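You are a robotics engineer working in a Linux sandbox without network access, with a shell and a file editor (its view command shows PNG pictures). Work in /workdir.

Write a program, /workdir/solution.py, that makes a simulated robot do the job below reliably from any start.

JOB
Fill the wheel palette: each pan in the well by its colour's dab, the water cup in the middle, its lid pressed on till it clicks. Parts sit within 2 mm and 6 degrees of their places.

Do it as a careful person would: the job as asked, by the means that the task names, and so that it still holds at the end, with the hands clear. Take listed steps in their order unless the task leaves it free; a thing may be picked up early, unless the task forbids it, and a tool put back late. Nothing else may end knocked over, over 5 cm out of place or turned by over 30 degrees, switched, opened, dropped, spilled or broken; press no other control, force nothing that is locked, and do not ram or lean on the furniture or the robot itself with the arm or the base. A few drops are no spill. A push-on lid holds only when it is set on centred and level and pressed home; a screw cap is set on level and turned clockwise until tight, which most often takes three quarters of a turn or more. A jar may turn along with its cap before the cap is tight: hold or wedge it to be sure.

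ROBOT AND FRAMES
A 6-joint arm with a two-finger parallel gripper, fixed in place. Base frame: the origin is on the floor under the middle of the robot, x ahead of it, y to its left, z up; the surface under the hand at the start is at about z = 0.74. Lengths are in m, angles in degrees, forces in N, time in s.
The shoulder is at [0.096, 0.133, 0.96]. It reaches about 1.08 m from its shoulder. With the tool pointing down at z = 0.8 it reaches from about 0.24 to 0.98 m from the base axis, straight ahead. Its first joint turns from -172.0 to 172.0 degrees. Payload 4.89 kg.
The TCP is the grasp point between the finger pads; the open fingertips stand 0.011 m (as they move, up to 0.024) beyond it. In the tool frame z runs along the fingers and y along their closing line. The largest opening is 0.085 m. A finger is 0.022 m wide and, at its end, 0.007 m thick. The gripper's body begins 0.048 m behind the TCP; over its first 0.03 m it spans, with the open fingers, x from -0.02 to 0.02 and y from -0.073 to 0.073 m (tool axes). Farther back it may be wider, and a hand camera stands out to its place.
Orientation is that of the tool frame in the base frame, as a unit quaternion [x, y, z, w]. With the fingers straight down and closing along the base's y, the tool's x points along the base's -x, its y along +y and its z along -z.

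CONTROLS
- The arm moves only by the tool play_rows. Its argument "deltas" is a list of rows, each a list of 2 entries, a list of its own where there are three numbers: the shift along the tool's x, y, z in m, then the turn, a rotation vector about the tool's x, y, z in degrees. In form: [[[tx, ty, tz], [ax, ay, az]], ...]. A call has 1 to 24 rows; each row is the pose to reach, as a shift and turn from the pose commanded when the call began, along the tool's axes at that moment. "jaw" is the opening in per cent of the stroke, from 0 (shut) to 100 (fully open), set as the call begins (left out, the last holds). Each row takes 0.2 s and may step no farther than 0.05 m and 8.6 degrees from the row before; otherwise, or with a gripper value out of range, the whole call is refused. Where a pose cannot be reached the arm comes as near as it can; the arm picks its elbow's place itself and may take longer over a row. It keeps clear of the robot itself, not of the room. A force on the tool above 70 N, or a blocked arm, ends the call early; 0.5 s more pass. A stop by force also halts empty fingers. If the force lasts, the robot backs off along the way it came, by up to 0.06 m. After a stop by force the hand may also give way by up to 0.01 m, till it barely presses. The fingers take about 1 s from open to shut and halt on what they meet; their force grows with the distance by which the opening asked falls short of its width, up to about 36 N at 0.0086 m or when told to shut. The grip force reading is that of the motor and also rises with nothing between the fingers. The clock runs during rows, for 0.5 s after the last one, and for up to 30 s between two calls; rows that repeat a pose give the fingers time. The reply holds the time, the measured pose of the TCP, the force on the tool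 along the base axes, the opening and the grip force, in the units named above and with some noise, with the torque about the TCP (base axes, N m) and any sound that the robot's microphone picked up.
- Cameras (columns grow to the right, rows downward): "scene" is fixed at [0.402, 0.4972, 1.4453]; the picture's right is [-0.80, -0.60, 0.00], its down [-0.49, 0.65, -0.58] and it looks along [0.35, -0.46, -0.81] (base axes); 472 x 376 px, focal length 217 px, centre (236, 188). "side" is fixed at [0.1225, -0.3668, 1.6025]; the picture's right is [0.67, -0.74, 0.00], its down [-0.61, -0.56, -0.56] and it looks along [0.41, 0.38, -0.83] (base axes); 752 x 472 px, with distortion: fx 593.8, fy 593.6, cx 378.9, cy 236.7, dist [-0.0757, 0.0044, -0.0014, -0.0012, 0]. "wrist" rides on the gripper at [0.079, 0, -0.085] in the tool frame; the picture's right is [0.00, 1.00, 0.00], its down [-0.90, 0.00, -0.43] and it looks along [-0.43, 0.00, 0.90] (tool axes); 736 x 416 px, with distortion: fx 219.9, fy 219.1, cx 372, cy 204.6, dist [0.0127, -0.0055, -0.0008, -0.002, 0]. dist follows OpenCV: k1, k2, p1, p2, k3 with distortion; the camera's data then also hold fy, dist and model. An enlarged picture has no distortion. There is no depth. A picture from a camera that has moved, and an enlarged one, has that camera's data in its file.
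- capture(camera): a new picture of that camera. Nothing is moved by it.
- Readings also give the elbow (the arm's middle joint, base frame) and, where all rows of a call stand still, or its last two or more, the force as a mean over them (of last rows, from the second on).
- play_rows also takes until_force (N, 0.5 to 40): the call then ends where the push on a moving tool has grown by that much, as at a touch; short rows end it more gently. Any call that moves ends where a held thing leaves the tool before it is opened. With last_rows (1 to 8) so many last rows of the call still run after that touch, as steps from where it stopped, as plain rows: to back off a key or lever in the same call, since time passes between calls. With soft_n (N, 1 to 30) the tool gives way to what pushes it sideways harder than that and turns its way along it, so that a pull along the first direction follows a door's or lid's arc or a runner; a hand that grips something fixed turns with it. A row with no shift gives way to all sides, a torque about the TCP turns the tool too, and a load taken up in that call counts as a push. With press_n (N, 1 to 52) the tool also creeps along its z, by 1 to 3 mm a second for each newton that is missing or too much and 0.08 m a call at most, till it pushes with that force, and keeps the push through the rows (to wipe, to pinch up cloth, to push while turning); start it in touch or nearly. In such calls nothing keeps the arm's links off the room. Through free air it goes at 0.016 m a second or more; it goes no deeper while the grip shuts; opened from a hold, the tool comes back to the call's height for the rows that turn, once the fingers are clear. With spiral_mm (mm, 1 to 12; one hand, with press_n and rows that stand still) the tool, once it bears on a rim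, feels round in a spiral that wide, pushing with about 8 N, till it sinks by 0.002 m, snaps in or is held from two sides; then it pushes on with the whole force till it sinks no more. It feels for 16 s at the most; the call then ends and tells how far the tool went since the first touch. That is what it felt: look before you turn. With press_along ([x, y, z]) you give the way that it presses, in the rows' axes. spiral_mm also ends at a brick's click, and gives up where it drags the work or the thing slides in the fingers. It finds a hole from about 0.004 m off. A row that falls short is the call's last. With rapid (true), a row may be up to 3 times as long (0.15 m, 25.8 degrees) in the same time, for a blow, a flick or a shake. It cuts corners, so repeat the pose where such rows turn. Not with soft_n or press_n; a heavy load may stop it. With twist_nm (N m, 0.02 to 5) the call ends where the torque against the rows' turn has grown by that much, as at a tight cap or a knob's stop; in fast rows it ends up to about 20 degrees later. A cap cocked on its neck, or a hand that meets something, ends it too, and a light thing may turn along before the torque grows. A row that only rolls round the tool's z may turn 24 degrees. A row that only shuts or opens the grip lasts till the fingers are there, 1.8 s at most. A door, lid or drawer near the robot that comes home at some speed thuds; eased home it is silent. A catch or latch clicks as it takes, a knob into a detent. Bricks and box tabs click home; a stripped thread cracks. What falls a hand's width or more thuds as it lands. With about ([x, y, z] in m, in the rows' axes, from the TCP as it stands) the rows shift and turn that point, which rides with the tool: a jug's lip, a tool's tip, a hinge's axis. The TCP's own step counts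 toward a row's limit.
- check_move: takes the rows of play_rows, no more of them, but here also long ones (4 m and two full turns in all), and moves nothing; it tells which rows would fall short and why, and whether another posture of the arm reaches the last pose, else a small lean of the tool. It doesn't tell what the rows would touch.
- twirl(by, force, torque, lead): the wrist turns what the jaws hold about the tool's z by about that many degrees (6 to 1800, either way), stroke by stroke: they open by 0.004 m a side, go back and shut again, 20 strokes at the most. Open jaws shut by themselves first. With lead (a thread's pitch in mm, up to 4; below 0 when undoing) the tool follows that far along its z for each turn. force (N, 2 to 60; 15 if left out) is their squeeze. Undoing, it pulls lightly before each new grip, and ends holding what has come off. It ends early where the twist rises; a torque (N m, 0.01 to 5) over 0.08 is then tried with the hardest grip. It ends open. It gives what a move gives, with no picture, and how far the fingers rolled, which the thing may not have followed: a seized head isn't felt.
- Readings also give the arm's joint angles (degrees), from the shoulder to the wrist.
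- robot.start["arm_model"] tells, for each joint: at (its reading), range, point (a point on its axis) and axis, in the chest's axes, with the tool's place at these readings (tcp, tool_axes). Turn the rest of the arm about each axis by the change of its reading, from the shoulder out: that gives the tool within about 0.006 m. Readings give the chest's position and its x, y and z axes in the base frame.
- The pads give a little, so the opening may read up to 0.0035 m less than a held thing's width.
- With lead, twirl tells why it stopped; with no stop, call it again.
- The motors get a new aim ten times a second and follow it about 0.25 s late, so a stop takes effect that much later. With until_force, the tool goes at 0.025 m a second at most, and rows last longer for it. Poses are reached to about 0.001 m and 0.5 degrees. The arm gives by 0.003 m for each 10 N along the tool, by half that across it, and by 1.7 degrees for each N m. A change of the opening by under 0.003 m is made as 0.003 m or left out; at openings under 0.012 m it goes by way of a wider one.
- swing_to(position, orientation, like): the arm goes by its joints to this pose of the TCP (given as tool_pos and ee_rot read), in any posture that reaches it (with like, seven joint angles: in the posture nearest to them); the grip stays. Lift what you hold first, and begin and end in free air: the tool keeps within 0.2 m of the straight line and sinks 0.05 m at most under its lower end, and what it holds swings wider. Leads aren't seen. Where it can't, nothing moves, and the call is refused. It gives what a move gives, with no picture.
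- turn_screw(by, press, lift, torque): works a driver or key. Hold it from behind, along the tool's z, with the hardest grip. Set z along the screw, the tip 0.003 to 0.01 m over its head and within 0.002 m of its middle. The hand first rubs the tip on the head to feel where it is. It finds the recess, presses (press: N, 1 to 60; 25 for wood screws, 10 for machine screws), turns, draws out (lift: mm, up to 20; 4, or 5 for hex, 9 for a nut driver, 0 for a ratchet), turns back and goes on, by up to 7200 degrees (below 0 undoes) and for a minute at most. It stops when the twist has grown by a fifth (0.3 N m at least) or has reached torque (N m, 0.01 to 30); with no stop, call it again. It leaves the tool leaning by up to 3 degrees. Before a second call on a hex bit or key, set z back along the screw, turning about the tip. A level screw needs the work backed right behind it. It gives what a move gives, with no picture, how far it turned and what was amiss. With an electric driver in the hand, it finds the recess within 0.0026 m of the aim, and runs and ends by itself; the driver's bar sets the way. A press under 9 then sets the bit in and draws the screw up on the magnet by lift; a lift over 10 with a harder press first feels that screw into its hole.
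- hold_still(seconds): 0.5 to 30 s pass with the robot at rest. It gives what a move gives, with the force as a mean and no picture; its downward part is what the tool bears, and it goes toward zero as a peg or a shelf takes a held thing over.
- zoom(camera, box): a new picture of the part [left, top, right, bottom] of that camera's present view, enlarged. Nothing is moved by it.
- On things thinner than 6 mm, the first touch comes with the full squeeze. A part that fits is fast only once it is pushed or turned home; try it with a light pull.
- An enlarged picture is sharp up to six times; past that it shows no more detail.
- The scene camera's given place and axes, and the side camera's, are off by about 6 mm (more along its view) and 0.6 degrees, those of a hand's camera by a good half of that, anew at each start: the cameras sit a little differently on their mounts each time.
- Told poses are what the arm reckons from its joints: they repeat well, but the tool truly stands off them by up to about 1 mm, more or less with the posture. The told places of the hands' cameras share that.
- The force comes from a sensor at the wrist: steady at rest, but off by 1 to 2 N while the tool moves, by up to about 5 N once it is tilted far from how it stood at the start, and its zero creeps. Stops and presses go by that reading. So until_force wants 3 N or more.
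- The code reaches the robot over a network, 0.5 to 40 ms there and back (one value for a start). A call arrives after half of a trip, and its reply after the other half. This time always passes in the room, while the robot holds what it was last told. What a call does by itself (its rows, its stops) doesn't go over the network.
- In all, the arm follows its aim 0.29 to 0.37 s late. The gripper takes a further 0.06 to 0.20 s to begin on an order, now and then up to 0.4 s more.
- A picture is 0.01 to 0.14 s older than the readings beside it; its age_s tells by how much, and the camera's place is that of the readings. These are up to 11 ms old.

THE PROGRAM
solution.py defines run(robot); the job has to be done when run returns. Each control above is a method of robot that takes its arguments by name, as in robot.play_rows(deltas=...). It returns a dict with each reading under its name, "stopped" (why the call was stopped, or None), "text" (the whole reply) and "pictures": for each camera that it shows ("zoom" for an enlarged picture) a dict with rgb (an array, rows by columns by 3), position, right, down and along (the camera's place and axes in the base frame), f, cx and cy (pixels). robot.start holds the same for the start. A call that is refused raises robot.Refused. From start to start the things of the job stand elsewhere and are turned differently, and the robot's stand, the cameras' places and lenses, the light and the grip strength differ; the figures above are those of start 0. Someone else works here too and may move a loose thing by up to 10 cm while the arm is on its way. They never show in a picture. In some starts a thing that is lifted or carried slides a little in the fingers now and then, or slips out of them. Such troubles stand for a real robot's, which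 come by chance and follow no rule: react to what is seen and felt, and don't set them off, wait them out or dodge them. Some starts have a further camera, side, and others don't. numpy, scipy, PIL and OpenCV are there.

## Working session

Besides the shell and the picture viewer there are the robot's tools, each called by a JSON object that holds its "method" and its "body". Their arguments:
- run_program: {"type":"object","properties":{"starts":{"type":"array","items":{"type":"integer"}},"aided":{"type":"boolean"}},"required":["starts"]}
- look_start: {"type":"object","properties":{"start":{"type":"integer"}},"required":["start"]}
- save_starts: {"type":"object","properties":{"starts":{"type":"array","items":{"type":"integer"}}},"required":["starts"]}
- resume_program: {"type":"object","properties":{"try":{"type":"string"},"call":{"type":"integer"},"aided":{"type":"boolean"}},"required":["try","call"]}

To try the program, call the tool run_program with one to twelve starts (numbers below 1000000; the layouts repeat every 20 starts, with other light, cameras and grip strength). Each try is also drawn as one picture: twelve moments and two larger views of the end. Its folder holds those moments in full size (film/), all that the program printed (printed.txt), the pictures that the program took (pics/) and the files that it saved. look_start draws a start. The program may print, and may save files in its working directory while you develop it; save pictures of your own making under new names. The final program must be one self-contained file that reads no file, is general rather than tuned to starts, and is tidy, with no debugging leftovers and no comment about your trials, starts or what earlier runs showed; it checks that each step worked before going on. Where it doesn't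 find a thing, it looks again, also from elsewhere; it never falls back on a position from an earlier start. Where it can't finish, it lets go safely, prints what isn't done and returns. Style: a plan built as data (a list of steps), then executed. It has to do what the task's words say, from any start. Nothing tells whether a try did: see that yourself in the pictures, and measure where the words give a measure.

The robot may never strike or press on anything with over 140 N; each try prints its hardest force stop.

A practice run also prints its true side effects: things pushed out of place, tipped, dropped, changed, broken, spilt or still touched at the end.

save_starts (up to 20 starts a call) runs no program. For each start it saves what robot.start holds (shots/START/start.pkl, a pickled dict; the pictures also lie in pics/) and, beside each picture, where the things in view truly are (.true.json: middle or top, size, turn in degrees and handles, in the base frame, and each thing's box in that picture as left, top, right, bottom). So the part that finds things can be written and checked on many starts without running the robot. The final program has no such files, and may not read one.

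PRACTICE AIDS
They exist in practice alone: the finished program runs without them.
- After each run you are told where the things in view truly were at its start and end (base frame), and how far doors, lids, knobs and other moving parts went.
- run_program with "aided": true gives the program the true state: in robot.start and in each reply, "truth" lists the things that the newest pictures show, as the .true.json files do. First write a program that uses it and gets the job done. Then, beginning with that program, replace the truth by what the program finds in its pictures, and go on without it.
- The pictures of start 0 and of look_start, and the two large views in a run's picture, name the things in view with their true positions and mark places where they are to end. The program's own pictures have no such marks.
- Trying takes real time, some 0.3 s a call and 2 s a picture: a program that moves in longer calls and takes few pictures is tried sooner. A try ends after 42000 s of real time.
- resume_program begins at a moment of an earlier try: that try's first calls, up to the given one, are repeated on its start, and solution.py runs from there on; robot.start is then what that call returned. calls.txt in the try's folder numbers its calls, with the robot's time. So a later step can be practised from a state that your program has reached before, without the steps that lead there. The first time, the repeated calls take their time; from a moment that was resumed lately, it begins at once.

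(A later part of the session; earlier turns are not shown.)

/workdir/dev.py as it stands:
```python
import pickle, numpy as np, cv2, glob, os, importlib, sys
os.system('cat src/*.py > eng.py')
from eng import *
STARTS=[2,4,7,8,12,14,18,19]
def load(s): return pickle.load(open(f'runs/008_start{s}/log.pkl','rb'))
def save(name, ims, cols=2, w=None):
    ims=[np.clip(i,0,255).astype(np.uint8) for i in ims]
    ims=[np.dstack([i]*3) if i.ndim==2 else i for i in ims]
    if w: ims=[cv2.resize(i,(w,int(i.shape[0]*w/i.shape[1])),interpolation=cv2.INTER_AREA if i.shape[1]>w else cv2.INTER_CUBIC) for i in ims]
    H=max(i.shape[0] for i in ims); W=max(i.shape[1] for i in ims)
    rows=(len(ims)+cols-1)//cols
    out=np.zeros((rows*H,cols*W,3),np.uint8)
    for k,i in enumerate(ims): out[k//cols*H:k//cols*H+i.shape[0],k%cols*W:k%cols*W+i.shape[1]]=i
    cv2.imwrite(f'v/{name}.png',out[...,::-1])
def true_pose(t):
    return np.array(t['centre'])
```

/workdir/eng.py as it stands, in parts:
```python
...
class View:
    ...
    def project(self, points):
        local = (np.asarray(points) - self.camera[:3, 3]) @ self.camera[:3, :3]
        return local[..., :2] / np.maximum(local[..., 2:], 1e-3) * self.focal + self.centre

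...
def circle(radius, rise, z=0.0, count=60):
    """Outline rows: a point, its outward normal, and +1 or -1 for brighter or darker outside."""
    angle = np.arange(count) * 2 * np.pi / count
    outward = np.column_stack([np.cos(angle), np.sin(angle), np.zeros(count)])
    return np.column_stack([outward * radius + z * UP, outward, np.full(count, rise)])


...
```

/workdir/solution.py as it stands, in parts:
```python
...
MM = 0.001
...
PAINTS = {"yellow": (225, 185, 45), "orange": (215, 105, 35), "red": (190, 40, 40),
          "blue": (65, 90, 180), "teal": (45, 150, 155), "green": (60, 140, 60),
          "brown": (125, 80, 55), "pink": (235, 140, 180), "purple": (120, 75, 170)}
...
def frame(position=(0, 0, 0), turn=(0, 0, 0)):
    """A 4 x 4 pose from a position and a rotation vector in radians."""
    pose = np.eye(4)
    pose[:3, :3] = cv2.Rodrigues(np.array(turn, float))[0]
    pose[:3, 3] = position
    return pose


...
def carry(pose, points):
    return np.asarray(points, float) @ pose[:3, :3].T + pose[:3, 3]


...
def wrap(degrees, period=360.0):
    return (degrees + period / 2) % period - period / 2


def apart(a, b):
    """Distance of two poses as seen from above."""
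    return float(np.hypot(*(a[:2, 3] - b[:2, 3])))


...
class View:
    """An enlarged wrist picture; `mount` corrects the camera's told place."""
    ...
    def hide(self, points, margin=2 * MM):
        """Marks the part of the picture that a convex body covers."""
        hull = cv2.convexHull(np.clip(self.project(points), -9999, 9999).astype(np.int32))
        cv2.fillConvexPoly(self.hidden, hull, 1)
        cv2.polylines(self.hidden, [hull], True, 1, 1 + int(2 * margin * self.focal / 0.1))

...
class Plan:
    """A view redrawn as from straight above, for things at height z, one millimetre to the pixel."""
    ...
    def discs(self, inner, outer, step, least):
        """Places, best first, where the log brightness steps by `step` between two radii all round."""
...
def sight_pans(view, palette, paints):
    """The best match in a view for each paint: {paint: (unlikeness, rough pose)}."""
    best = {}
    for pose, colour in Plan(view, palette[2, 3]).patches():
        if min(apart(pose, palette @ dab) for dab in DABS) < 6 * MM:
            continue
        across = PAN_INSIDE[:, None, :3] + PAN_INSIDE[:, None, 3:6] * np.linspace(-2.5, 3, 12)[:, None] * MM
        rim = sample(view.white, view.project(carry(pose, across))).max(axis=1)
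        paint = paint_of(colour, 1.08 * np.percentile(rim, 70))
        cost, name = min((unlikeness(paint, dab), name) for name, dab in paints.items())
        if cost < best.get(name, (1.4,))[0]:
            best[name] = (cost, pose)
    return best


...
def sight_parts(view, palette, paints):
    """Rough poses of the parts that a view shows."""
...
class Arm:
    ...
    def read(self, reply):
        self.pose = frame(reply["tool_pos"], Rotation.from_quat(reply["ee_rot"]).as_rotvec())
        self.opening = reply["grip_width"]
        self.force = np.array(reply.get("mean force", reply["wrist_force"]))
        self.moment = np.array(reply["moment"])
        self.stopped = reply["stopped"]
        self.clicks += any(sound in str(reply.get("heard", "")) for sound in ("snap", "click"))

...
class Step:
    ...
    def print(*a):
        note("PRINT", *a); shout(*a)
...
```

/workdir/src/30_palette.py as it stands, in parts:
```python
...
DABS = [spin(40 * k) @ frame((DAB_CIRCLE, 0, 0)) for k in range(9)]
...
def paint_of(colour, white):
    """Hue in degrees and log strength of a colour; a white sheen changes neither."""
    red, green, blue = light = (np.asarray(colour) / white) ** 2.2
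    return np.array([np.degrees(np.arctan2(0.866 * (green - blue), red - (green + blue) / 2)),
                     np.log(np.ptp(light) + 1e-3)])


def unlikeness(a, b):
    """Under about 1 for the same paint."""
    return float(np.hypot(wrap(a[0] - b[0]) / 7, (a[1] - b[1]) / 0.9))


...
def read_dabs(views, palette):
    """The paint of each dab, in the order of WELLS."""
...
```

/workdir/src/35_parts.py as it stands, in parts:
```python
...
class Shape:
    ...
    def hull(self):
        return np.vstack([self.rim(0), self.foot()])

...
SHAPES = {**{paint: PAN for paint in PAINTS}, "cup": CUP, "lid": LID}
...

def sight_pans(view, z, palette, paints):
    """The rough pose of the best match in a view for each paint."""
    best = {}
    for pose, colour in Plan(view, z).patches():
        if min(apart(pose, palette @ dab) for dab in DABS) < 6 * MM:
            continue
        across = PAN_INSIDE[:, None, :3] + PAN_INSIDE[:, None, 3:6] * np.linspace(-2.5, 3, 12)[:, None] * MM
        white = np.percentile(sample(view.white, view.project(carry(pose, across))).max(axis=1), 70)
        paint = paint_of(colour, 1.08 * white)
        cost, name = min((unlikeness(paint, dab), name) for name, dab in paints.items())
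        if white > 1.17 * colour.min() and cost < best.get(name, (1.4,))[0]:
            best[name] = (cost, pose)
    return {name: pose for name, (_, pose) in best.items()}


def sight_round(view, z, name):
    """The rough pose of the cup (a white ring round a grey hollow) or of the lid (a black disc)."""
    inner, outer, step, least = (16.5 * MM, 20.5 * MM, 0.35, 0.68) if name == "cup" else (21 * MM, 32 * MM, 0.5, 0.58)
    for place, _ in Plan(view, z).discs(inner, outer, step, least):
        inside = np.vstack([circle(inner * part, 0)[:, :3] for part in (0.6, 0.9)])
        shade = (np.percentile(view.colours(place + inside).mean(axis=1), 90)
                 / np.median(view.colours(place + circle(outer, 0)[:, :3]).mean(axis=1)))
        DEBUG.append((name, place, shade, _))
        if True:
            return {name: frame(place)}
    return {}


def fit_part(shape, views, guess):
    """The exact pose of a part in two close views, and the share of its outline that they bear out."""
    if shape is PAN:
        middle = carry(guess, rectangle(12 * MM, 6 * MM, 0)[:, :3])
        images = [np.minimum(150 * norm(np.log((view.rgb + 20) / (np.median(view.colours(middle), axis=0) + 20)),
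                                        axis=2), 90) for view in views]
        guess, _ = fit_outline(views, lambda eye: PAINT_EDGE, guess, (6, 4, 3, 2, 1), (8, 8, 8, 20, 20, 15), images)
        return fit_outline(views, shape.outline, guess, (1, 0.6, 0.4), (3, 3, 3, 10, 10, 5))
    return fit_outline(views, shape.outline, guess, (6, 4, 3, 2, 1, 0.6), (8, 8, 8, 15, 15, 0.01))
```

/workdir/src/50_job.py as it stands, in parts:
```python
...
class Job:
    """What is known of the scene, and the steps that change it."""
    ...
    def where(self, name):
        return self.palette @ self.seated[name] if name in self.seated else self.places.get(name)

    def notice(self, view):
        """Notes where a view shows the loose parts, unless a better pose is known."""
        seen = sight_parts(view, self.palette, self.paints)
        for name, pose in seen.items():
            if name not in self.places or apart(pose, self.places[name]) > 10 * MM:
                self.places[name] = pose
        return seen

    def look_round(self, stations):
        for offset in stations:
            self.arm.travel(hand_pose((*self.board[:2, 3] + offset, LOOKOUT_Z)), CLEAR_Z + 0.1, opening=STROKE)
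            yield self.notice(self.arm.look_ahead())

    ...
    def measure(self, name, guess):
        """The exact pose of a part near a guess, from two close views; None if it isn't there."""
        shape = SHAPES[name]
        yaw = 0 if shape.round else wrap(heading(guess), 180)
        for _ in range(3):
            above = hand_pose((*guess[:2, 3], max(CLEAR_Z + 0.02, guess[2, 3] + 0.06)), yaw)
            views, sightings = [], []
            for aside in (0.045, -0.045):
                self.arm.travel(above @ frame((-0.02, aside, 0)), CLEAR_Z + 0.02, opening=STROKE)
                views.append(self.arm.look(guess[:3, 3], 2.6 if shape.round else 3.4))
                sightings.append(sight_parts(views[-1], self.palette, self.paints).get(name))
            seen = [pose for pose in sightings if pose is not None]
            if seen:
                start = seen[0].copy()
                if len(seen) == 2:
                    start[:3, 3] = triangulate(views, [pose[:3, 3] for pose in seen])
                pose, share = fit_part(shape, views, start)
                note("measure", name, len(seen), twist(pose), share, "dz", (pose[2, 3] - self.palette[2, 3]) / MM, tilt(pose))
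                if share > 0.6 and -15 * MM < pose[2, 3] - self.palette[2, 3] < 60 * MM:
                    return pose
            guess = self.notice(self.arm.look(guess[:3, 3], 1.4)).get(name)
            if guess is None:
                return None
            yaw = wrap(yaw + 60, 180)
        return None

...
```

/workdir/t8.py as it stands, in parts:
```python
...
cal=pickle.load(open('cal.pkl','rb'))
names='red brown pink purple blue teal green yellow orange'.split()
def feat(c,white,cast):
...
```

```bash
cd /workdir; python3 - <<'EOF'
s=open('src/35_parts.py').read()
a=s.index('def sight_round'); b=s.index('def fit_part')
s=s[:a]+'''def sight_round(view, z, name):
    """The rough pose of the cup (a white ring round a grey hollow) or of the lid (a black disc)."""
    look = (16.5 * MM, 20.5 * MM, 0.35, 0.7) if name == "cup" else (21 * MM, 32 * MM, 0.5, 0.58)
    return {name: frame(place) for place, _ in Plan(view, z).discs(*look)[:1]}


'''+s[b:]
s=s.replace("        if white > 1.17 * colour.min() and cost <","        if cost <")
s=s.replace('''def sight_pans(view, z, palette, paints):
    """The rough pose of the best match in a view for each paint."""''','''def sight_pans(view, z, paints, painted):
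    """The rough pose of the best match in a view for each paint; painted(pose) tells mere pictures."""''')
s=s.replace("if min(apart(pose, palette @ dab) for dab in DABS) < 6 * MM:","if painted(pose):")
open('src/35_parts.py','w').write(s)
s=open('src/30_palette.py').read()
s=s.replace('''    """Hue in degrees and log strength of a colour; a white sheen changes neither."""''','''    """Hue in degrees, log strength and paleness of a colour; a white sheen changes only the last."""''')
s=s.replace("np.log(np.ptp(light) + 1e-3)])","np.log(np.ptp(light) + 1e-3), light.min()])")
s=s.replace("    return float(np.hypot(wrap(a[0] - b[0]) / 7, (a[1] - b[1]) / 0.9))","    return float(norm([wrap(a[0] - b[0]) / 7, (a[1] - b[1]) / 0.9, max(0, abs(a[2] - b[2]) - 0.15) / 0.22]))")
open('src/30_palette.py','w').write(s)
s=open('src/50_job.py').read()
a=s.index('    def notice'); b=s.index('    def look_round')
s=s[:a]+'''    def painted(self, pose):
        """Whether a patch of colour there would be a dab or a picture on the leaflet."""
        x, y = pose[:2, 3] - self.board[:2, 3]
        return (x > 0.145 and abs(y) < 0.3) or min(apart(pose, self.palette @ dab) for dab in DABS) < 6 * MM

    def sight(self, view, name, z):
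        if name in PAINTS:
            return sight_pans(view, z, self.paints, self.painted)
        return sight_round(view, z, name)

    def notice(self, view):
        """Notes where a wide view shows the loose parts, unless a better pose is known."""
        for name in self.seated:
            view.hide(carry(self.where(name), SHAPES[name].hull()))
        seen = {}
        for name in ("red", "cup", "lid"):
            seen.update(self.sight(view, name, self.board[2, 3] + SHAPES[name].size[2] - 2 * MM))
        for name, pose in seen.items():
            if name not in self.places or apart(pose, self.places[name]) > 10 * MM:
                self.places[name] = pose
        return seen

'''+s[b:]
s=s.replace("sightings.append(sight_parts(views[-1], self.palette, self.paints).get(name))","sightings.append(self.sight(views[-1], name, guess[2, 3]).get(name))")
open('src/50_job.py','w').write(s)
EOF
cat > t10.py <<'EOF'
from dev import *
np.set_printoptions(suppress=True,linewidth=200,precision=2)
cal=pickle.load(open('cal.pkl','rb')); names='red brown pink purple blue teal green yellow orange'.split()
for s in STARTS:
    L=load(s); m,p=cal[s]; T=L['survey1']['truth']; T={n.split()[0].replace('cup','lid').replace('water','cup'):t for n,t in T.items()}
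    j=Job.__new__(Job); j.palette=p; j.board=frame(p[:3,3]+(.005,0,-.012)); j.places={}; j.seated={}
    j.paints=dict(zip(names,read_dabs([View(L[f'cal{i}']['pic'],m) for i in range(5)],p)))
    bad=[]; sv=set()
    for k in L:
        if k.startswith('cal'): continue
        seen=j.notice(View(L[k]['pic'],m))
        if 'survey' in k: sv|=set(seen)
        for n,q in seen.items():
            if norm(q[:2,3]-T[n]['centre'][:2])>.015: bad.append((k,n,((q[:2,3]-p[:2,3])*1000).round()))
        own=k.split()[0].replace('cup','lid').replace('water','cup')
        if '/' in k and own not in seen: bad.append((k,'MISSED'))
    print(s,bad,set(SHAPES)-sv)
EOF
python3 t10.py | sed 's/np.float64//g;s/array//g'; cat src/*.py > solution.py
```

```text
2 [('green watercolour pan/0', 'MISSED')] set()
4 [] set()
7 [] set()
8 [] set()
12 [] {'brown'}
14 [] set()
18 [] set()
19 [] set()
```

{"method": "run_program", "body": {"starts": [0]}}

```text
start 0: the program ran to its end; ended at 820 s after 603 calls; force stops 0; side effects: none; picture: runs/009_start0/film.png
truly, at the start (base frame, m): red watercolour pan middle [0.443, 0.013, 0.746], turned -48.0 degrees; orange watercolour pan middle [0.52, -0.291, 0.752], turned 119.0 degrees; yellow watercolour pan middle [0.58, 0.315, 0.754], turned 45.0 degrees; green watercolour pan middle [0.55, -0.123, 0.754], turned -178.0 degrees; teal watercolour pan middle [0.594, 0.231, 0.754], turned 8.0 degrees; blue watercolour pan middle [0.492, 0.282, 0.754], turned 126.0 degrees; purple watercolour pan middle [0.491, -0.146, 0.754], turned -33.0 degrees; pink watercolour pan middle [0.524, 0.231, 0.754], turned 2.0 degrees; brown watercolour pan middle [0.594, 0.171, 0.754], turned -1.0 degrees; water cup middle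 [0.641, -0.125, 0.768], turned -108.0 degrees; cup lid middle [0.637, -0.288, 0.753], turned 93.0 degrees; wheel palette middle [0.589, 0.026, 0.754], turned -90.0 degrees; palette project board middle [0.594, 0.026, 0.744], turned -90.0 degrees; palette leaflet middle [0.854, -0.042, 0.873], turned -91.0 degrees
truly, at the end (base frame, m): red watercolour pan middle [0.652, 0.026, 0.762], turned 0.0 degrees; orange watercolour pan middle [0.637, -0.014, 0.762], turned 140.0 degrees; yellow watercolour pan middle [0.6, -0.035, 0.762], turned -80.0 degrees; green watercolour pan middle [0.575, -0.153, 0.754], turned -121.0 degrees; teal watercolour pan middle [0.531, 0.005, 0.762], turned 21.0 degrees; blue watercolour pan middle [0.531, 0.047, 0.762], turned 160.0 degrees; purple watercolour pan middle [0.559, 0.08, 0.762], turned -59.0 degrees; pink watercolour pan middle [0.594, 0.079, 0.77], turned 63.0 degrees; brown watercolour pan middle [0.637, 0.066, 0.762], turned 41.0 degrees; water cup middle [0.59, 0.026, 0.776], turned -104.0 degrees; cup lid middle [0.59, 0.026, 0.792], turned -178.0 degrees; wheel palette middle [0.589, 0.026, 0.754], turned -90.0 degrees; palette project board middle [0.594, 0.026, 0.744], turned -90.0 degrees; palette leaflet middle [0.854, -0.042, 0.873], turned -91.0 degrees
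put the red pan in its well: it has been moved
put the red pan in its well: it doesn't sit in its place
put the green pan in its well: it isn't between the fingers
put the green pan in its well: it isn't in sight
put the green pan in its well: it isn't in sight
put the green pan in its well: it isn't in sight
not done: put the green pan in its well
put the brown pan in its well: it isn't at its place
put the pink pan in its well: it doesn't sit in its place
put the pink pan in its well: it isn't between the fingers
put the pink pan in its well: it isn't in sight
put the pink pan in its well: it isn't in sight
not done: put the pink pan in its well
```

```bash
cd /workdir; grep -v "  pic" runs/009_start0/notes.txt | cut -c1-190 | head -120
```

```text
STEP study the palette
STEP look over the board
STEP put the yellow pan in its well
measure yellow 2 [579.69 314.49 761.46 -0.37 -0.17 45.78] 0.803 dz -0.002 0.396
grip yellow 12.342 45.775 0.020 0.007
confirm [-0.09 0.17 0.00 0.00 -0.00 0.41] 1.000
held 0.020 [0.18 0.24 0.45 -0.11 -0.04 0.23]
track [-0.30 0.19 -0.21 -0.06 0.06 -0.01] 0.990
in hand [-0.47 -0.19 -0.00 -0.00 0.00 0.57] 0.692
probe [0.00 0.00] err 0.457 off [-0.49 0.27 -2.85 -0.08 0.17 -0.02] F [0.55 0.13 -2.18] M [0.12 -0.05 0.03]
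track [-0.01 0.20 -0.10 -0.08 0.04 -0.00] 0.985
in hand [-0.99 -0.05 0.99 0.00 -0.00 -0.16] 0.654
probe [0.00 0.00] err 0.363 off [0.48 -0.51 -2.46 -0.13 0.24 0.22] F [1.70 0.94 0.03] M [0.09 0.06 0.00]
bottom [0.31 -0.13 -0.96 -0.12 0.08 0.22] F [-1.03 1.42 5.14]
measure yellow 2 [598.97 -34.96 768.81 -0.04 0.72 100.49] 0.803 dz 7.652 0.632
seat yellow [0.17 -0.19 -0.48 0.48 -0.54 -179.98] 0.632
STEP put the orange pan in its well
measure orange 2 [519.17 -292.75 758.53 13.88 -21.73 116.43] 0.742 dz -2.629 21.502
grip orange 18.760 -60.280 0.020 0.007
confirm [0.23 -0.08 0.00 0.00 0.00 0.09] 1.000
held 0.020 [-0.07 -0.03 -0.24 0.03 -0.05 0.38]
track [-0.02 -0.55 0.38 0.02 -0.02 0.02] 1.000
in hand [-0.46 -0.10 -0.00 0.00 -0.00 -0.04] 0.731
probe [0.00 0.00] err 0.217 off [-0.48 0.15 -1.60 0.00 0.03 0.24] F [0.17 0.01 -0.67] M [0.05 0.08 -0.00]
bottom [-0.55 0.07 0.50 0.00 0.03 0.24] F [-0.49 -0.03 2.75]
measure orange 2 [636.38 -14.35 769.50 0.23 -0.32 140.87] 0.894 dz 7.952 0.302
seat orange [0.88 0.03 -0.07 -0.42 0.49 -179.62] 0.302
STEP put the red pan in its well
measure red 2 [441.95 13.55 752.86 0.03 0.63 131.98] 0.803 dz -8.681 0.500
grip red 12.320 -48.032 0.020 0.007
confirm [0.00 0.00 0.00 0.00 0.00 0.00] 0.000
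PRINT put the red pan in its well: it has been moved
track [0.61 0.18 -0.14 0.13 -0.07 -0.01] 1.000
measure red 2 [407.58 56.69 751.80 7.57 -7.10 134.24] 0.770 dz -9.609 8.157
grip red 13.027 -45.295 0.020 0.007
confirm [0.51 0.45 0.00 0.00 0.00 -0.88] 0.792
held 0.020 [-0.36 -0.17 0.07 -0.16 -0.02 -0.15]
track [-0.34 -0.38 0.09 -0.04 -0.00 0.01] 1.000
in hand [0.28 -0.34 -0.00 0.00 0.00 0.12] 0.769
probe [0.00 0.00] err 0.246 off [-0.25 0.28 -2.21 0.08 -0.02 -0.34] F [0.22 0.59 0.16] M [0.14 -0.05 0.00]
bottom [-0.24 0.09 -1.01 0.08 -0.25 -0.34] F [-1.51 0.40 4.04]
measure red 2 [651.37 25.96 771.36 -0.14 -8.37 1.14] 0.803 dz 9.874 8.367
seat red [1.24 0.01 1.88 -0.14 -8.37 0.67] 8.367
PRINT put the red pan in its well: it doesn't sit in its place
track [0.27 0.42 -0.21 0.04 0.01 -0.03] 0.943
measure red 2 [651.28 26.02 771.56 12.89 -0.23 -178.42] 0.803 dz 10.278 8.265
grip red 8.119 1.148 0.020 0.007
confirm [0.64 -0.22 -0.00 0.00 0.00 -0.11] 0.925
held 0.020 [0.07 0.25 0.22 0.12 -0.00 -0.34]
track [0.00 -0.27 0.18 -0.03 -0.00 0.09] 1.000
in hand [-0.46 -0.73 -0.00 0.00 -0.00 0.50] 0.692
probe [0.00 0.00] err 0.290 off [-0.19 0.36 -2.14 0.08 -0.35 0.26] F [-0.33 -0.12 -0.15] M [-0.04 0.05 0.00]
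bottom [-0.29 0.16 0.16 0.08 -0.35 0.26] F [0.28 -0.16 2.73]
measure red 2 [650.68 25.99 769.53 0.01 0.07 -179.73] 0.758 dz 8.066 0.045
seat red [0.28 -0.18 0.07 -0.02 -0.12 179.77] 0.045
STEP put the blue pan in its well
measure blue 2 [491.15 281.79 760.99 0.11 0.49 126.85] 0.803 dz -0.478 0.409
grip blue 12.268 -53.163 0.020 0.007
confirm [-0.33 -0.21 0.00 0.00 0.00 -0.03] 1.000
held 0.020 [-0.08 0.21 0.03 -0.05 0.41 -0.30]
track [0.24 0.91 -0.08 0.00 0.03 0.03] 0.994
in hand [-0.21 -0.48 -0.00 0.00 0.00 0.37] 0.654
probe [0.00 0.00] err 0.180 off [-0.44 0.15 -2.07 0.26 0.10 0.33] F [-0.15 0.09 -0.19] M [0.02 0.03 -0.01]
bottom [-0.23 0.08 0.23 0.26 0.10 0.33] F [-0.37 0.28 2.94]
measure blue 2 [529.65 46.97 769.39 1.09 -0.17 160.47] 0.803 dz 8.014 0.778
seat blue [0.44 0.35 -0.02 -0.03 -0.75 -0.09] 0.778
STEP put the teal pan in its well
measure teal 2 [593.08 230.57 760.92 -0.19 -0.18 8.83] 0.803 dz -0.459 0.263
grip teal 12.712 8.825 0.020 0.007
confirm [0.41 -0.02 0.00 -0.00 -0.00 -0.11] 1.000
held 0.020 [-0.35 0.37 0.20 -0.01 0.11 0.12]
track [-0.48 0.03 0.12 0.01 0.03 -0.02] 0.936
in hand [0.11 0.27 -0.00 -0.00 -0.00 0.02] 0.654
probe [0.00 0.00] err 0.198 off [0.11 -0.04 -2.15 -0.31 -0.13 -0.22] F [-0.18 0.59 0.27] M [0.12 -0.02 -0.01]
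bottom [0.26 0.12 0.65 -0.31 -0.13 -0.22] F [-0.23 0.23 0.16]
measure teal 2 [530.00 4.86 769.63 1.06 0.53 21.26] 0.652 dz 8.136 1.179
seat teal [0.07 -0.11 0.06 0.40 -1.76 -179.27] 1.179
STEP put the green pan in its well
measure green 2 [548.69 -122.87 762.32 -0.49 -0.39 2.18] 0.818 dz 0.828 0.626
grip green 12.778 2.181 0.020 0.007
confirm [-0.34 0.31 -0.00 0.00 0.00 -0.05] 1.000
held 0.020 [0.08 -0.37 0.69 -0.01 0.46 -0.07]
  STOP stopped in row 5: the held thing left the tool; the commanded pose is now the measured one None t 283.700 [0.5518, -0.0905, 0.8349] [-0.1, -1.1, -0.3] 0.011
PRINT put the green pan in its well: it isn't between the fingers
track [0.55 -0.60 -0.20 0.02 -0.05 0.00] 1.000
PRINT put the green pan in its well: it isn't in sight
track [-0.04 -0.01 -0.13 0.00 -0.00 -0.01] 1.000
PRINT put the green pan in its well: it isn't in sight
track [-0.49 -0.10 -0.06 -0.00 -0.00 -0.02] 1.000
PRINT put the green pan in its well: it isn't in sight
track [0.58 0.05 0.08 0.00 -0.00 0.02] 1.000
PRINT not done: put the green pan in its well
STEP put the brown pan in its well
measure brown 2 [593.46 170.58 762.00 0.67 0.66 179.28] 0.803 dz 0.818 0.598
grip brown 12.793 -0.737 0.020 0.007
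confirm [0.48 -0.09 -0.00 -0.00 -0.00 0.15] 0.960
held 0.020 [0.42 -0.12 0.02 -0.00 -0.11 0.01]
track [-0.09 -0.41 0.56 0.01 0.01 0.02] 0.984
in hand [-0.42 -0.82 -0.00 -0.00 -0.00 0.40] 0.654
probe [0.00 0.00] err 0.092 off [0.08 0.27 -2.46 0.13 -0.08 0.16] F [0.22 0.44 0.21] M [-0.12 -0.05 0.01]
bottom [0.08 0.27 -0.56 0.13 -0.08 0.01] F [-1.75 -0.60 4.88]
measure brown 2 [636.37 65.74 769.49 1.20 -1.10 40.81] 0.545 dz 7.752 1.593
PRINT put the brown pan in its well: it isn't at its place
track [0.00 0.26 -0.37 -0.01 0.01 -0.01] 0.958
measure brown 2 [636.08 65.52 770.26 1.25 1.19 40.62] 0.621 dz 8.894 1.692
grip brown 10.294 40.627 0.020 0.007
confirm [-0.12 0.07 -0.00 -0.00 -0.00 0.30] 0.880
held 0.020 [0.16 -0.41 0.36 0.04 -0.11 0.18]
track [0.05 -0.30 0.24 0.01 0.01 0.01] 0.983
in hand [-0.28 0.48 -0.00 -0.00 0.00 -0.03] 0.654
probe [0.00 0.00] err 0.206 off [0.13 0.17 -2.26 0.13 -0.08 -0.03] F [-0.06 0.16 -0.30] M [0.00 0.03 -0.01]
bottom [-0.10 -0.03 -0.67 0.03 -0.12 -0.03] F [-1.02 0.27 5.28]
measure brown 2 [636.63 66.13 769.09 0.83 -1.22 41.12] 0.606 dz 7.478 1.444
seat brown [0.85 -0.20 -0.51 0.32 -1.42 0.58] 1.444
STEP put the pink pan in its well
measure pink 2 [523.05 230.55 761.43 -0.49 -0.14 2.24] 0.803 dz -0.183 0.510
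grip pink 12.778 2.238 0.020 0.007
confirm [0.27 0.28 0.00 -0.00 -0.00 -0.08] 1.000
held 0.020 [-0.11 0.03 0.09 0.12 -0.11 -0.22]
track [0.17 0.50 0.04 -0.00 0.07 0.02] 0.963
```

View /workdir/runs/009_start0/film.png

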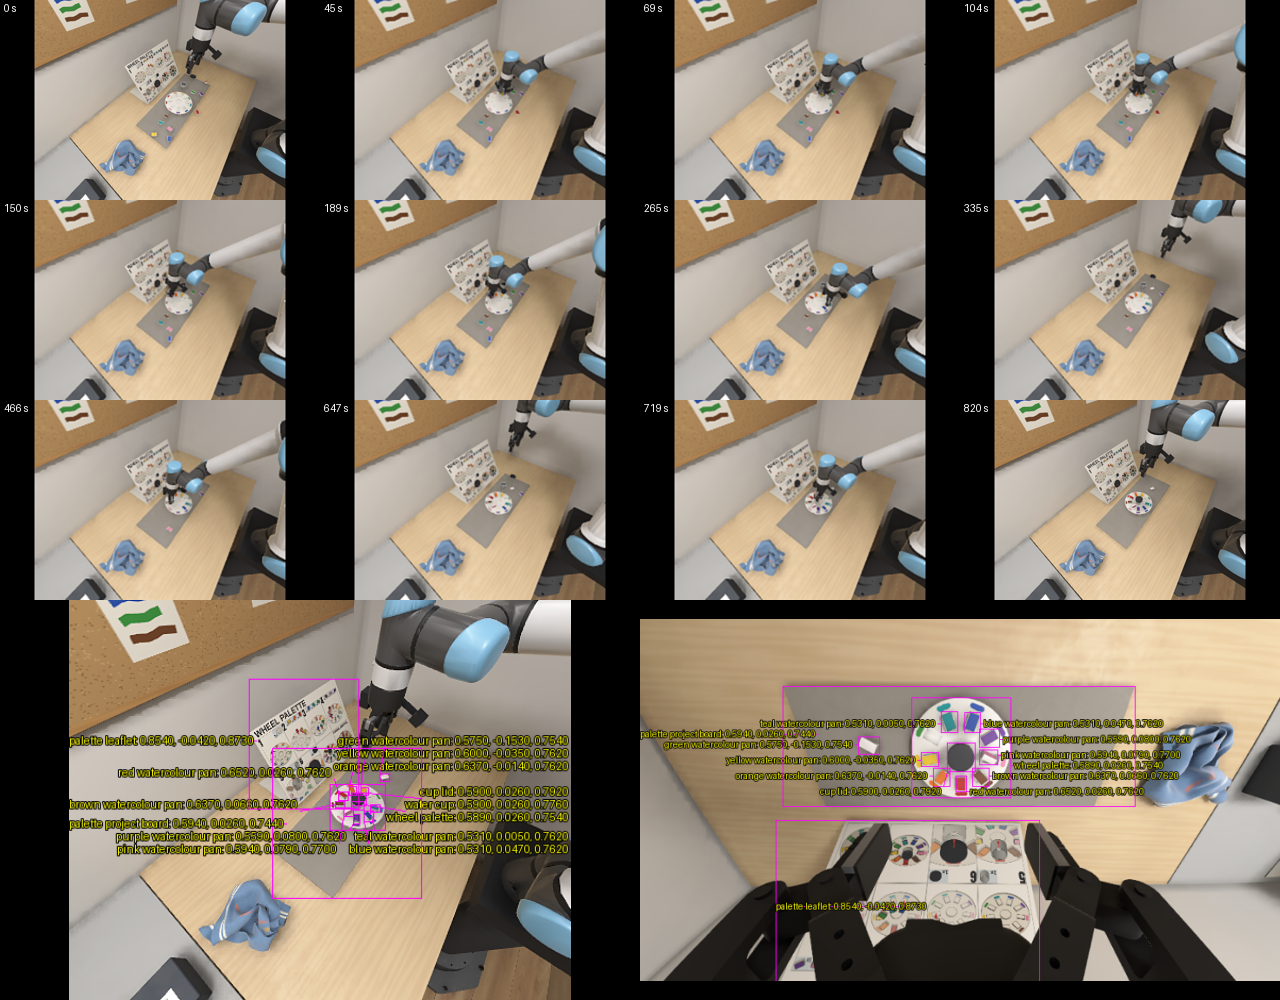

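```bash
cd /workdir; grep -v "  pic" runs/009_start0/notes.txt | cut -c1-170 | tail -n +121; grep -n -B3 -A3 "held thing left" runs/009_start0/notes.txt | grep pic;  grep -n -B4  "measure red 2 .407\|measure brown" runs/009_start0/notes.txt | grep pic | tr '\n' ' '
```

```text
in hand [-0.83 0.37 -0.00 -0.00 0.00 0.40] 0.692
probe [0.00 0.00] err 0.166 off [0.90 0.26 -1.79 -0.30 -0.01 -0.27] F [2.49 0.41 -0.90] M [-0.00 0.03 0.00]
  STOP stopped in row 5: the force on the tool changed by as much as was asked; the commanded pose now lies on the row's line, as far along as the tool got None t 504.400
bottom [0.82 0.37 -1.69 -0.05 0.05 -0.18] F [0.00 -0.58 -0.10]
measure pink 2 [599.71 88.33 767.46 -7.67 -9.83 79.57] 0.566 dz 5.809 11.488
measure pink 2 [599.31 87.71 769.08 -3.57 3.77 80.41] 0.697 dz 7.428 4.779
seat pink [0.65 -0.12 -0.56 -0.37 4.76 -0.10] 4.779
PRINT put the pink pan in its well: it doesn't sit in its place
track [-0.13 0.11 -0.37 -0.00 -0.08 -0.04] 0.962
measure pink 2 [599.63 87.98 766.96 -9.22 -7.42 80.64] 0.530 dz 5.680 10.874
measure pink 2 [599.45 87.81 769.53 -1.47 5.47 80.28] 0.636 dz 8.248 5.209
grip pink 10.304 80.420 0.020 0.007
confirm [-0.84 0.14 -0.00 -0.00 0.00 0.78] 0.814
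held 0.020 [0.33 0.33 0.99 0.12 -0.06 0.12]
  STOP stopped in row 7: the held thing left the tool; the commanded pose is now the measured one None t 545.000 [0.5991, 0.0878, 0.8112] [0.2, 0.0, -0.4] 0.011
PRINT put the pink pan in its well: it isn't between the fingers
track [-0.09 -0.15 -0.24 -0.00 0.00 -0.03] 0.968
PRINT put the pink pan in its well: it isn't in sight
track [0.22 0.24 -0.06 0.00 -0.00 -0.01] 0.968
PRINT put the pink pan in its well: it isn't in sight
track [-0.34 0.11 -0.02 0.00 0.00 0.02] 0.968
PRINT not done: put the pink pan in its well
STEP put the purple pan in its well
measure purple 2 [489.81 -145.60 761.65 -0.16 0.45 147.46] 0.848 dz 0.699 0.354
grip purple 12.475 -32.549 0.020 0.007
confirm [-0.14 -0.16 -0.00 -0.00 0.00 -0.01] 1.000
held 0.020 [-0.18 0.31 0.26 -0.44 0.13 -0.07]
track [0.52 0.09 0.67 0.00 0.07 0.06] 0.985
in hand [0.30 -0.08 -0.00 0.00 0.00 0.02] 0.654
probe [0.00 0.00] err 0.249 off [0.17 0.13 -2.88 0.07 -0.13 -0.12] F [0.03 -0.48 -0.58] M [-0.03 0.04 0.01]
bottom [0.48 0.20 0.02 0.07 -0.13 -0.12] F [-0.54 0.15 4.71]
measure purple 2 [557.23 80.11 769.04 0.37 0.08 121.21] 0.803 dz 7.413 0.313
seat purple [0.49 0.08 -0.64 0.14 -0.18 0.63] 0.313
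STEP put the water cup in the middle
measure cup 2 [640.09 -125.09 789.24 0.34 1.71 0.00] 0.625 dz 27.617 1.745
grip cup 12.800 0.005 0.044 0.007
confirm [0.17 0.11 -0.00 0.00 0.00 -0.06] 1.000
held 0.043 [-0.06 -0.38 0.57 -0.11 -0.23 0.17]
track [-0.52 -0.30 -0.19 -0.01 -0.08 -0.06] 0.918
in hand [0.16 0.19 0.00 0.00 -0.00 -0.00] 0.900
probe [0.00 0.00] err 0.330 off [-0.24 -0.06 -2.01 0.22 -0.12 -0.07] F [-0.54 -0.14 -0.14] M [-0.02 0.09 0.01]
bottom [-0.35 -0.26 0.39 0.22 -0.01 -0.07] F [0.02 0.35 2.17]
measure cup 2 [588.73 25.85 797.63 0.39 2.53 0.00] 0.533 dz 36.196 2.558
measure cup 2 [588.86 25.91 797.29 -0.63 0.63 0.00] 0.875 dz 35.862 0.889
seat cup [0.30 -0.14 -0.14 -0.62 0.62 -0.50] 0.889
STEP press the lid on the cup
measure lid 2 [585.58 25.01 785.12 5.95 -29.94 0.00] 0.283 dz 23.685 30.526
measure lid 2 [636.18 -289.21 761.23 14.95 5.41 0.00] 0.458 dz -0.203 15.899
measure lid 2 [635.93 -289.68 760.35 20.89 -0.78 -0.00] 0.692 dz -1.083 20.902
grip lid 18.956 -89.849 0.050 0.007
confirm [0.07 -0.13 0.00 -0.00 0.00 0.00] 0.717
held 0.050 [0.34 0.33 0.31 -0.06 -0.05 0.07]
track [-0.21 -0.00 0.09 -0.01 -0.02 0.00] 0.878
in hand [0.47 -0.52 0.00 -0.00 -0.00 0.00] 0.500
  STOP stopped in row 12: the force on the tool changed by as much as was asked; the commanded pose now lies on the row's line, as far along as the tool got None t 789.40
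lid on [0.26 0.12 -1.61 0.22 -0.38 0.05] [0.80 -0.30 3.10] 0
  STOP stopped in row 9: the force on the tool changed by as much as was asked; the commanded pose now lies on the row's line, as far along as the tool got None t 801.100
press [-0.87 -0.06 0.42 0.00 0.11 0.11] [-0.63 -0.13 4.24] 0
press [-1.27 -0.36 0.72 0.00 0.11 0.11] [-1.57 -0.07 9.32] 0
press [-1.27 0.04 0.92 0.11 0.00 0.11] [-1.28 -0.87 11.62] 0
  STOP None snap t 808.000 [0.5898, 0.026, 0.821] [-1.0, -0.8, 14.8] 0.000
press [-1.47 -0.06 2.22 0.11 0.00 0.11] [-2.00 -0.85 14.89] 1
press [-1.97 -0.06 2.32 0.11 0.00 0.11] [-1.74 -1.13 19.41] 1
press [-1.87 -0.26 2.42 0.00 -0.23 0.11] [-0.99 -0.18 24.04] 1
measure lid 2 [589.03 26.05 799.41 -1.79 -0.48 -0.00] 0.783 dz 37.891 1.852
seat lid [0.69 -0.01 -0.11 -1.78 -0.46 -0.50] 1.852
STEP take the hand away
151-  pic 70 t None
156-  pic 71 t None
279-  pic 146 t None
284-  pic 147 t None
66-  pic 32 t None 67-  pic 33 t None 68-  pic 34 t None 69-  pic 35 t None 202-  pic 108 t None 203-  pic 109 t None 216-  pic 114 t None 217-  pic 115 t None 223-  pic 118 t None 224-  pic 119 t None 225-  pic 120 t None 226-  pic 121 t None 239-  pic 126 t None 240-  pic 127 t None 
```

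```bash
cd /workdir; cat >> dev.py <<'EOF'
def run_log(d):
    L=pickle.load(open(glob.glob(f'runs/{d}*/log.pkl')[0],'rb'))
    def V(i):
        p=dict(L['pics'][i]); p['rgb']=cv2.imdecode(p['rgb'],1); return View(p,L['mount'])
    L['V']=V; return L
def draw(v,pts,col=(255,0,0),im=None):
    im=v.rgb.copy() if im is None else im
    for u in v.project(pts): cv2.circle(im,tuple(np.clip(u,-999,9999).round().astype(int).tolist()),1,col,-1)
    return im
EOF
python3 -c "
from dev import *
L=run_log('009_start0')
save('a',[L['V'](i).rgb for i in (33,34,35,71,72,73,135,136,147,148,149,150)],3,w=560)
print(str(pickle.load(open('shots/0/start.pkl','rb'))['arm_model'])[:1300])
"; sed -n '255,287p' runs/009_start0/notes.txt | cut -c1-40 | tr '\n' '|'
```

```text
{'at': [-14.94, -0.29, 0.0, 101.73, 101.39, 90.07, -14.86], 'range': [[-170.0, 170.0], [-95.0, 112.0], [0.0, 0.0], [2.0, 164.0], [-66.0, 273.0], [-170.0, 170.0], [-175.0, 175.0]], 'point': [[0.06, 0.0, 0.0], [0.0956, 0.1333, 0.0], [0.0956, 0.1333, 0.0], [0.0598, 0.0073, 0.425], [0.431, -0.0918, 0.3472], [0.4637, 0.0309, 0.3472], [0.5602, 0.0051, 0.2471]], 'axis': [[0.0, 0.0, 1.0], [0.2579, 0.9662, 0.0], [0.0, 0.0, 0.0], [0.2579, 0.9662, 0.0], [-0.2579, -0.9662, 0.0], [-0.9662, 0.2579, 0.0011], [-0.0014, -0.001, -1.0]], 'slides': [False, False, False, False, False, False, False], 'tcp': [0.56, 0.0049, 0.105], 'tool_axes': [[-1.0, 0.0014, 0.0014], [0.0014, 1.0, -0.001], [-0.0014, -0.001, -1.0]]}
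in hand [-0.83 0.37 -0.00 -0.00 0.00 0.4|probe [0.00 0.00] err 0.166 off [0.90 0.|  STOP stopped in row 5: the force on th|bottom [0.82 0.37 -1.69 -0.05 0.05 -0.18|  pic 134 t None|  pic 135 t None|measure pink 2 [599.71 88.33 767.46 -7.6|  pic 136 t None|  pic 137 t None|  pic 138 t None|measure pink 2 [599.31 87.71 769.08 -3.5|seat pink [0.65 -0.12 -0.56 -0.37 4.76 -|PRINT put the pink pan in its well: it d|  pic 139 t None|track [-0.13 0.11 -0.37 -0.00 -0.08 -0.0|  pic 140 t None|  pic 141 t None|measure pink 2 [599.63 87.98 766.96 -9.2|  pic 142 t None|  pic 143 t None|  pic 144 t None|measure pink 2 [599.45 87.81 769.53 -1.4|  pic 145 t None|grip pink 10.304 80.420 0.020 0.007|  pic 146 t None|confirm [-0.84 0.14 -0.00 -0.00 0.00 0.7|held 0.020 [0.33 0.33 0.99 0.12 -0.06 0.|  STOP stopped in row 7: the held thing |PRINT put the pink pan in its well: it i|  pic 147 t None|track [-0.09 -0.15 -0.24 -0.00 0.00 -0.0|  pic 148 t None|  pic 149 t None|
```

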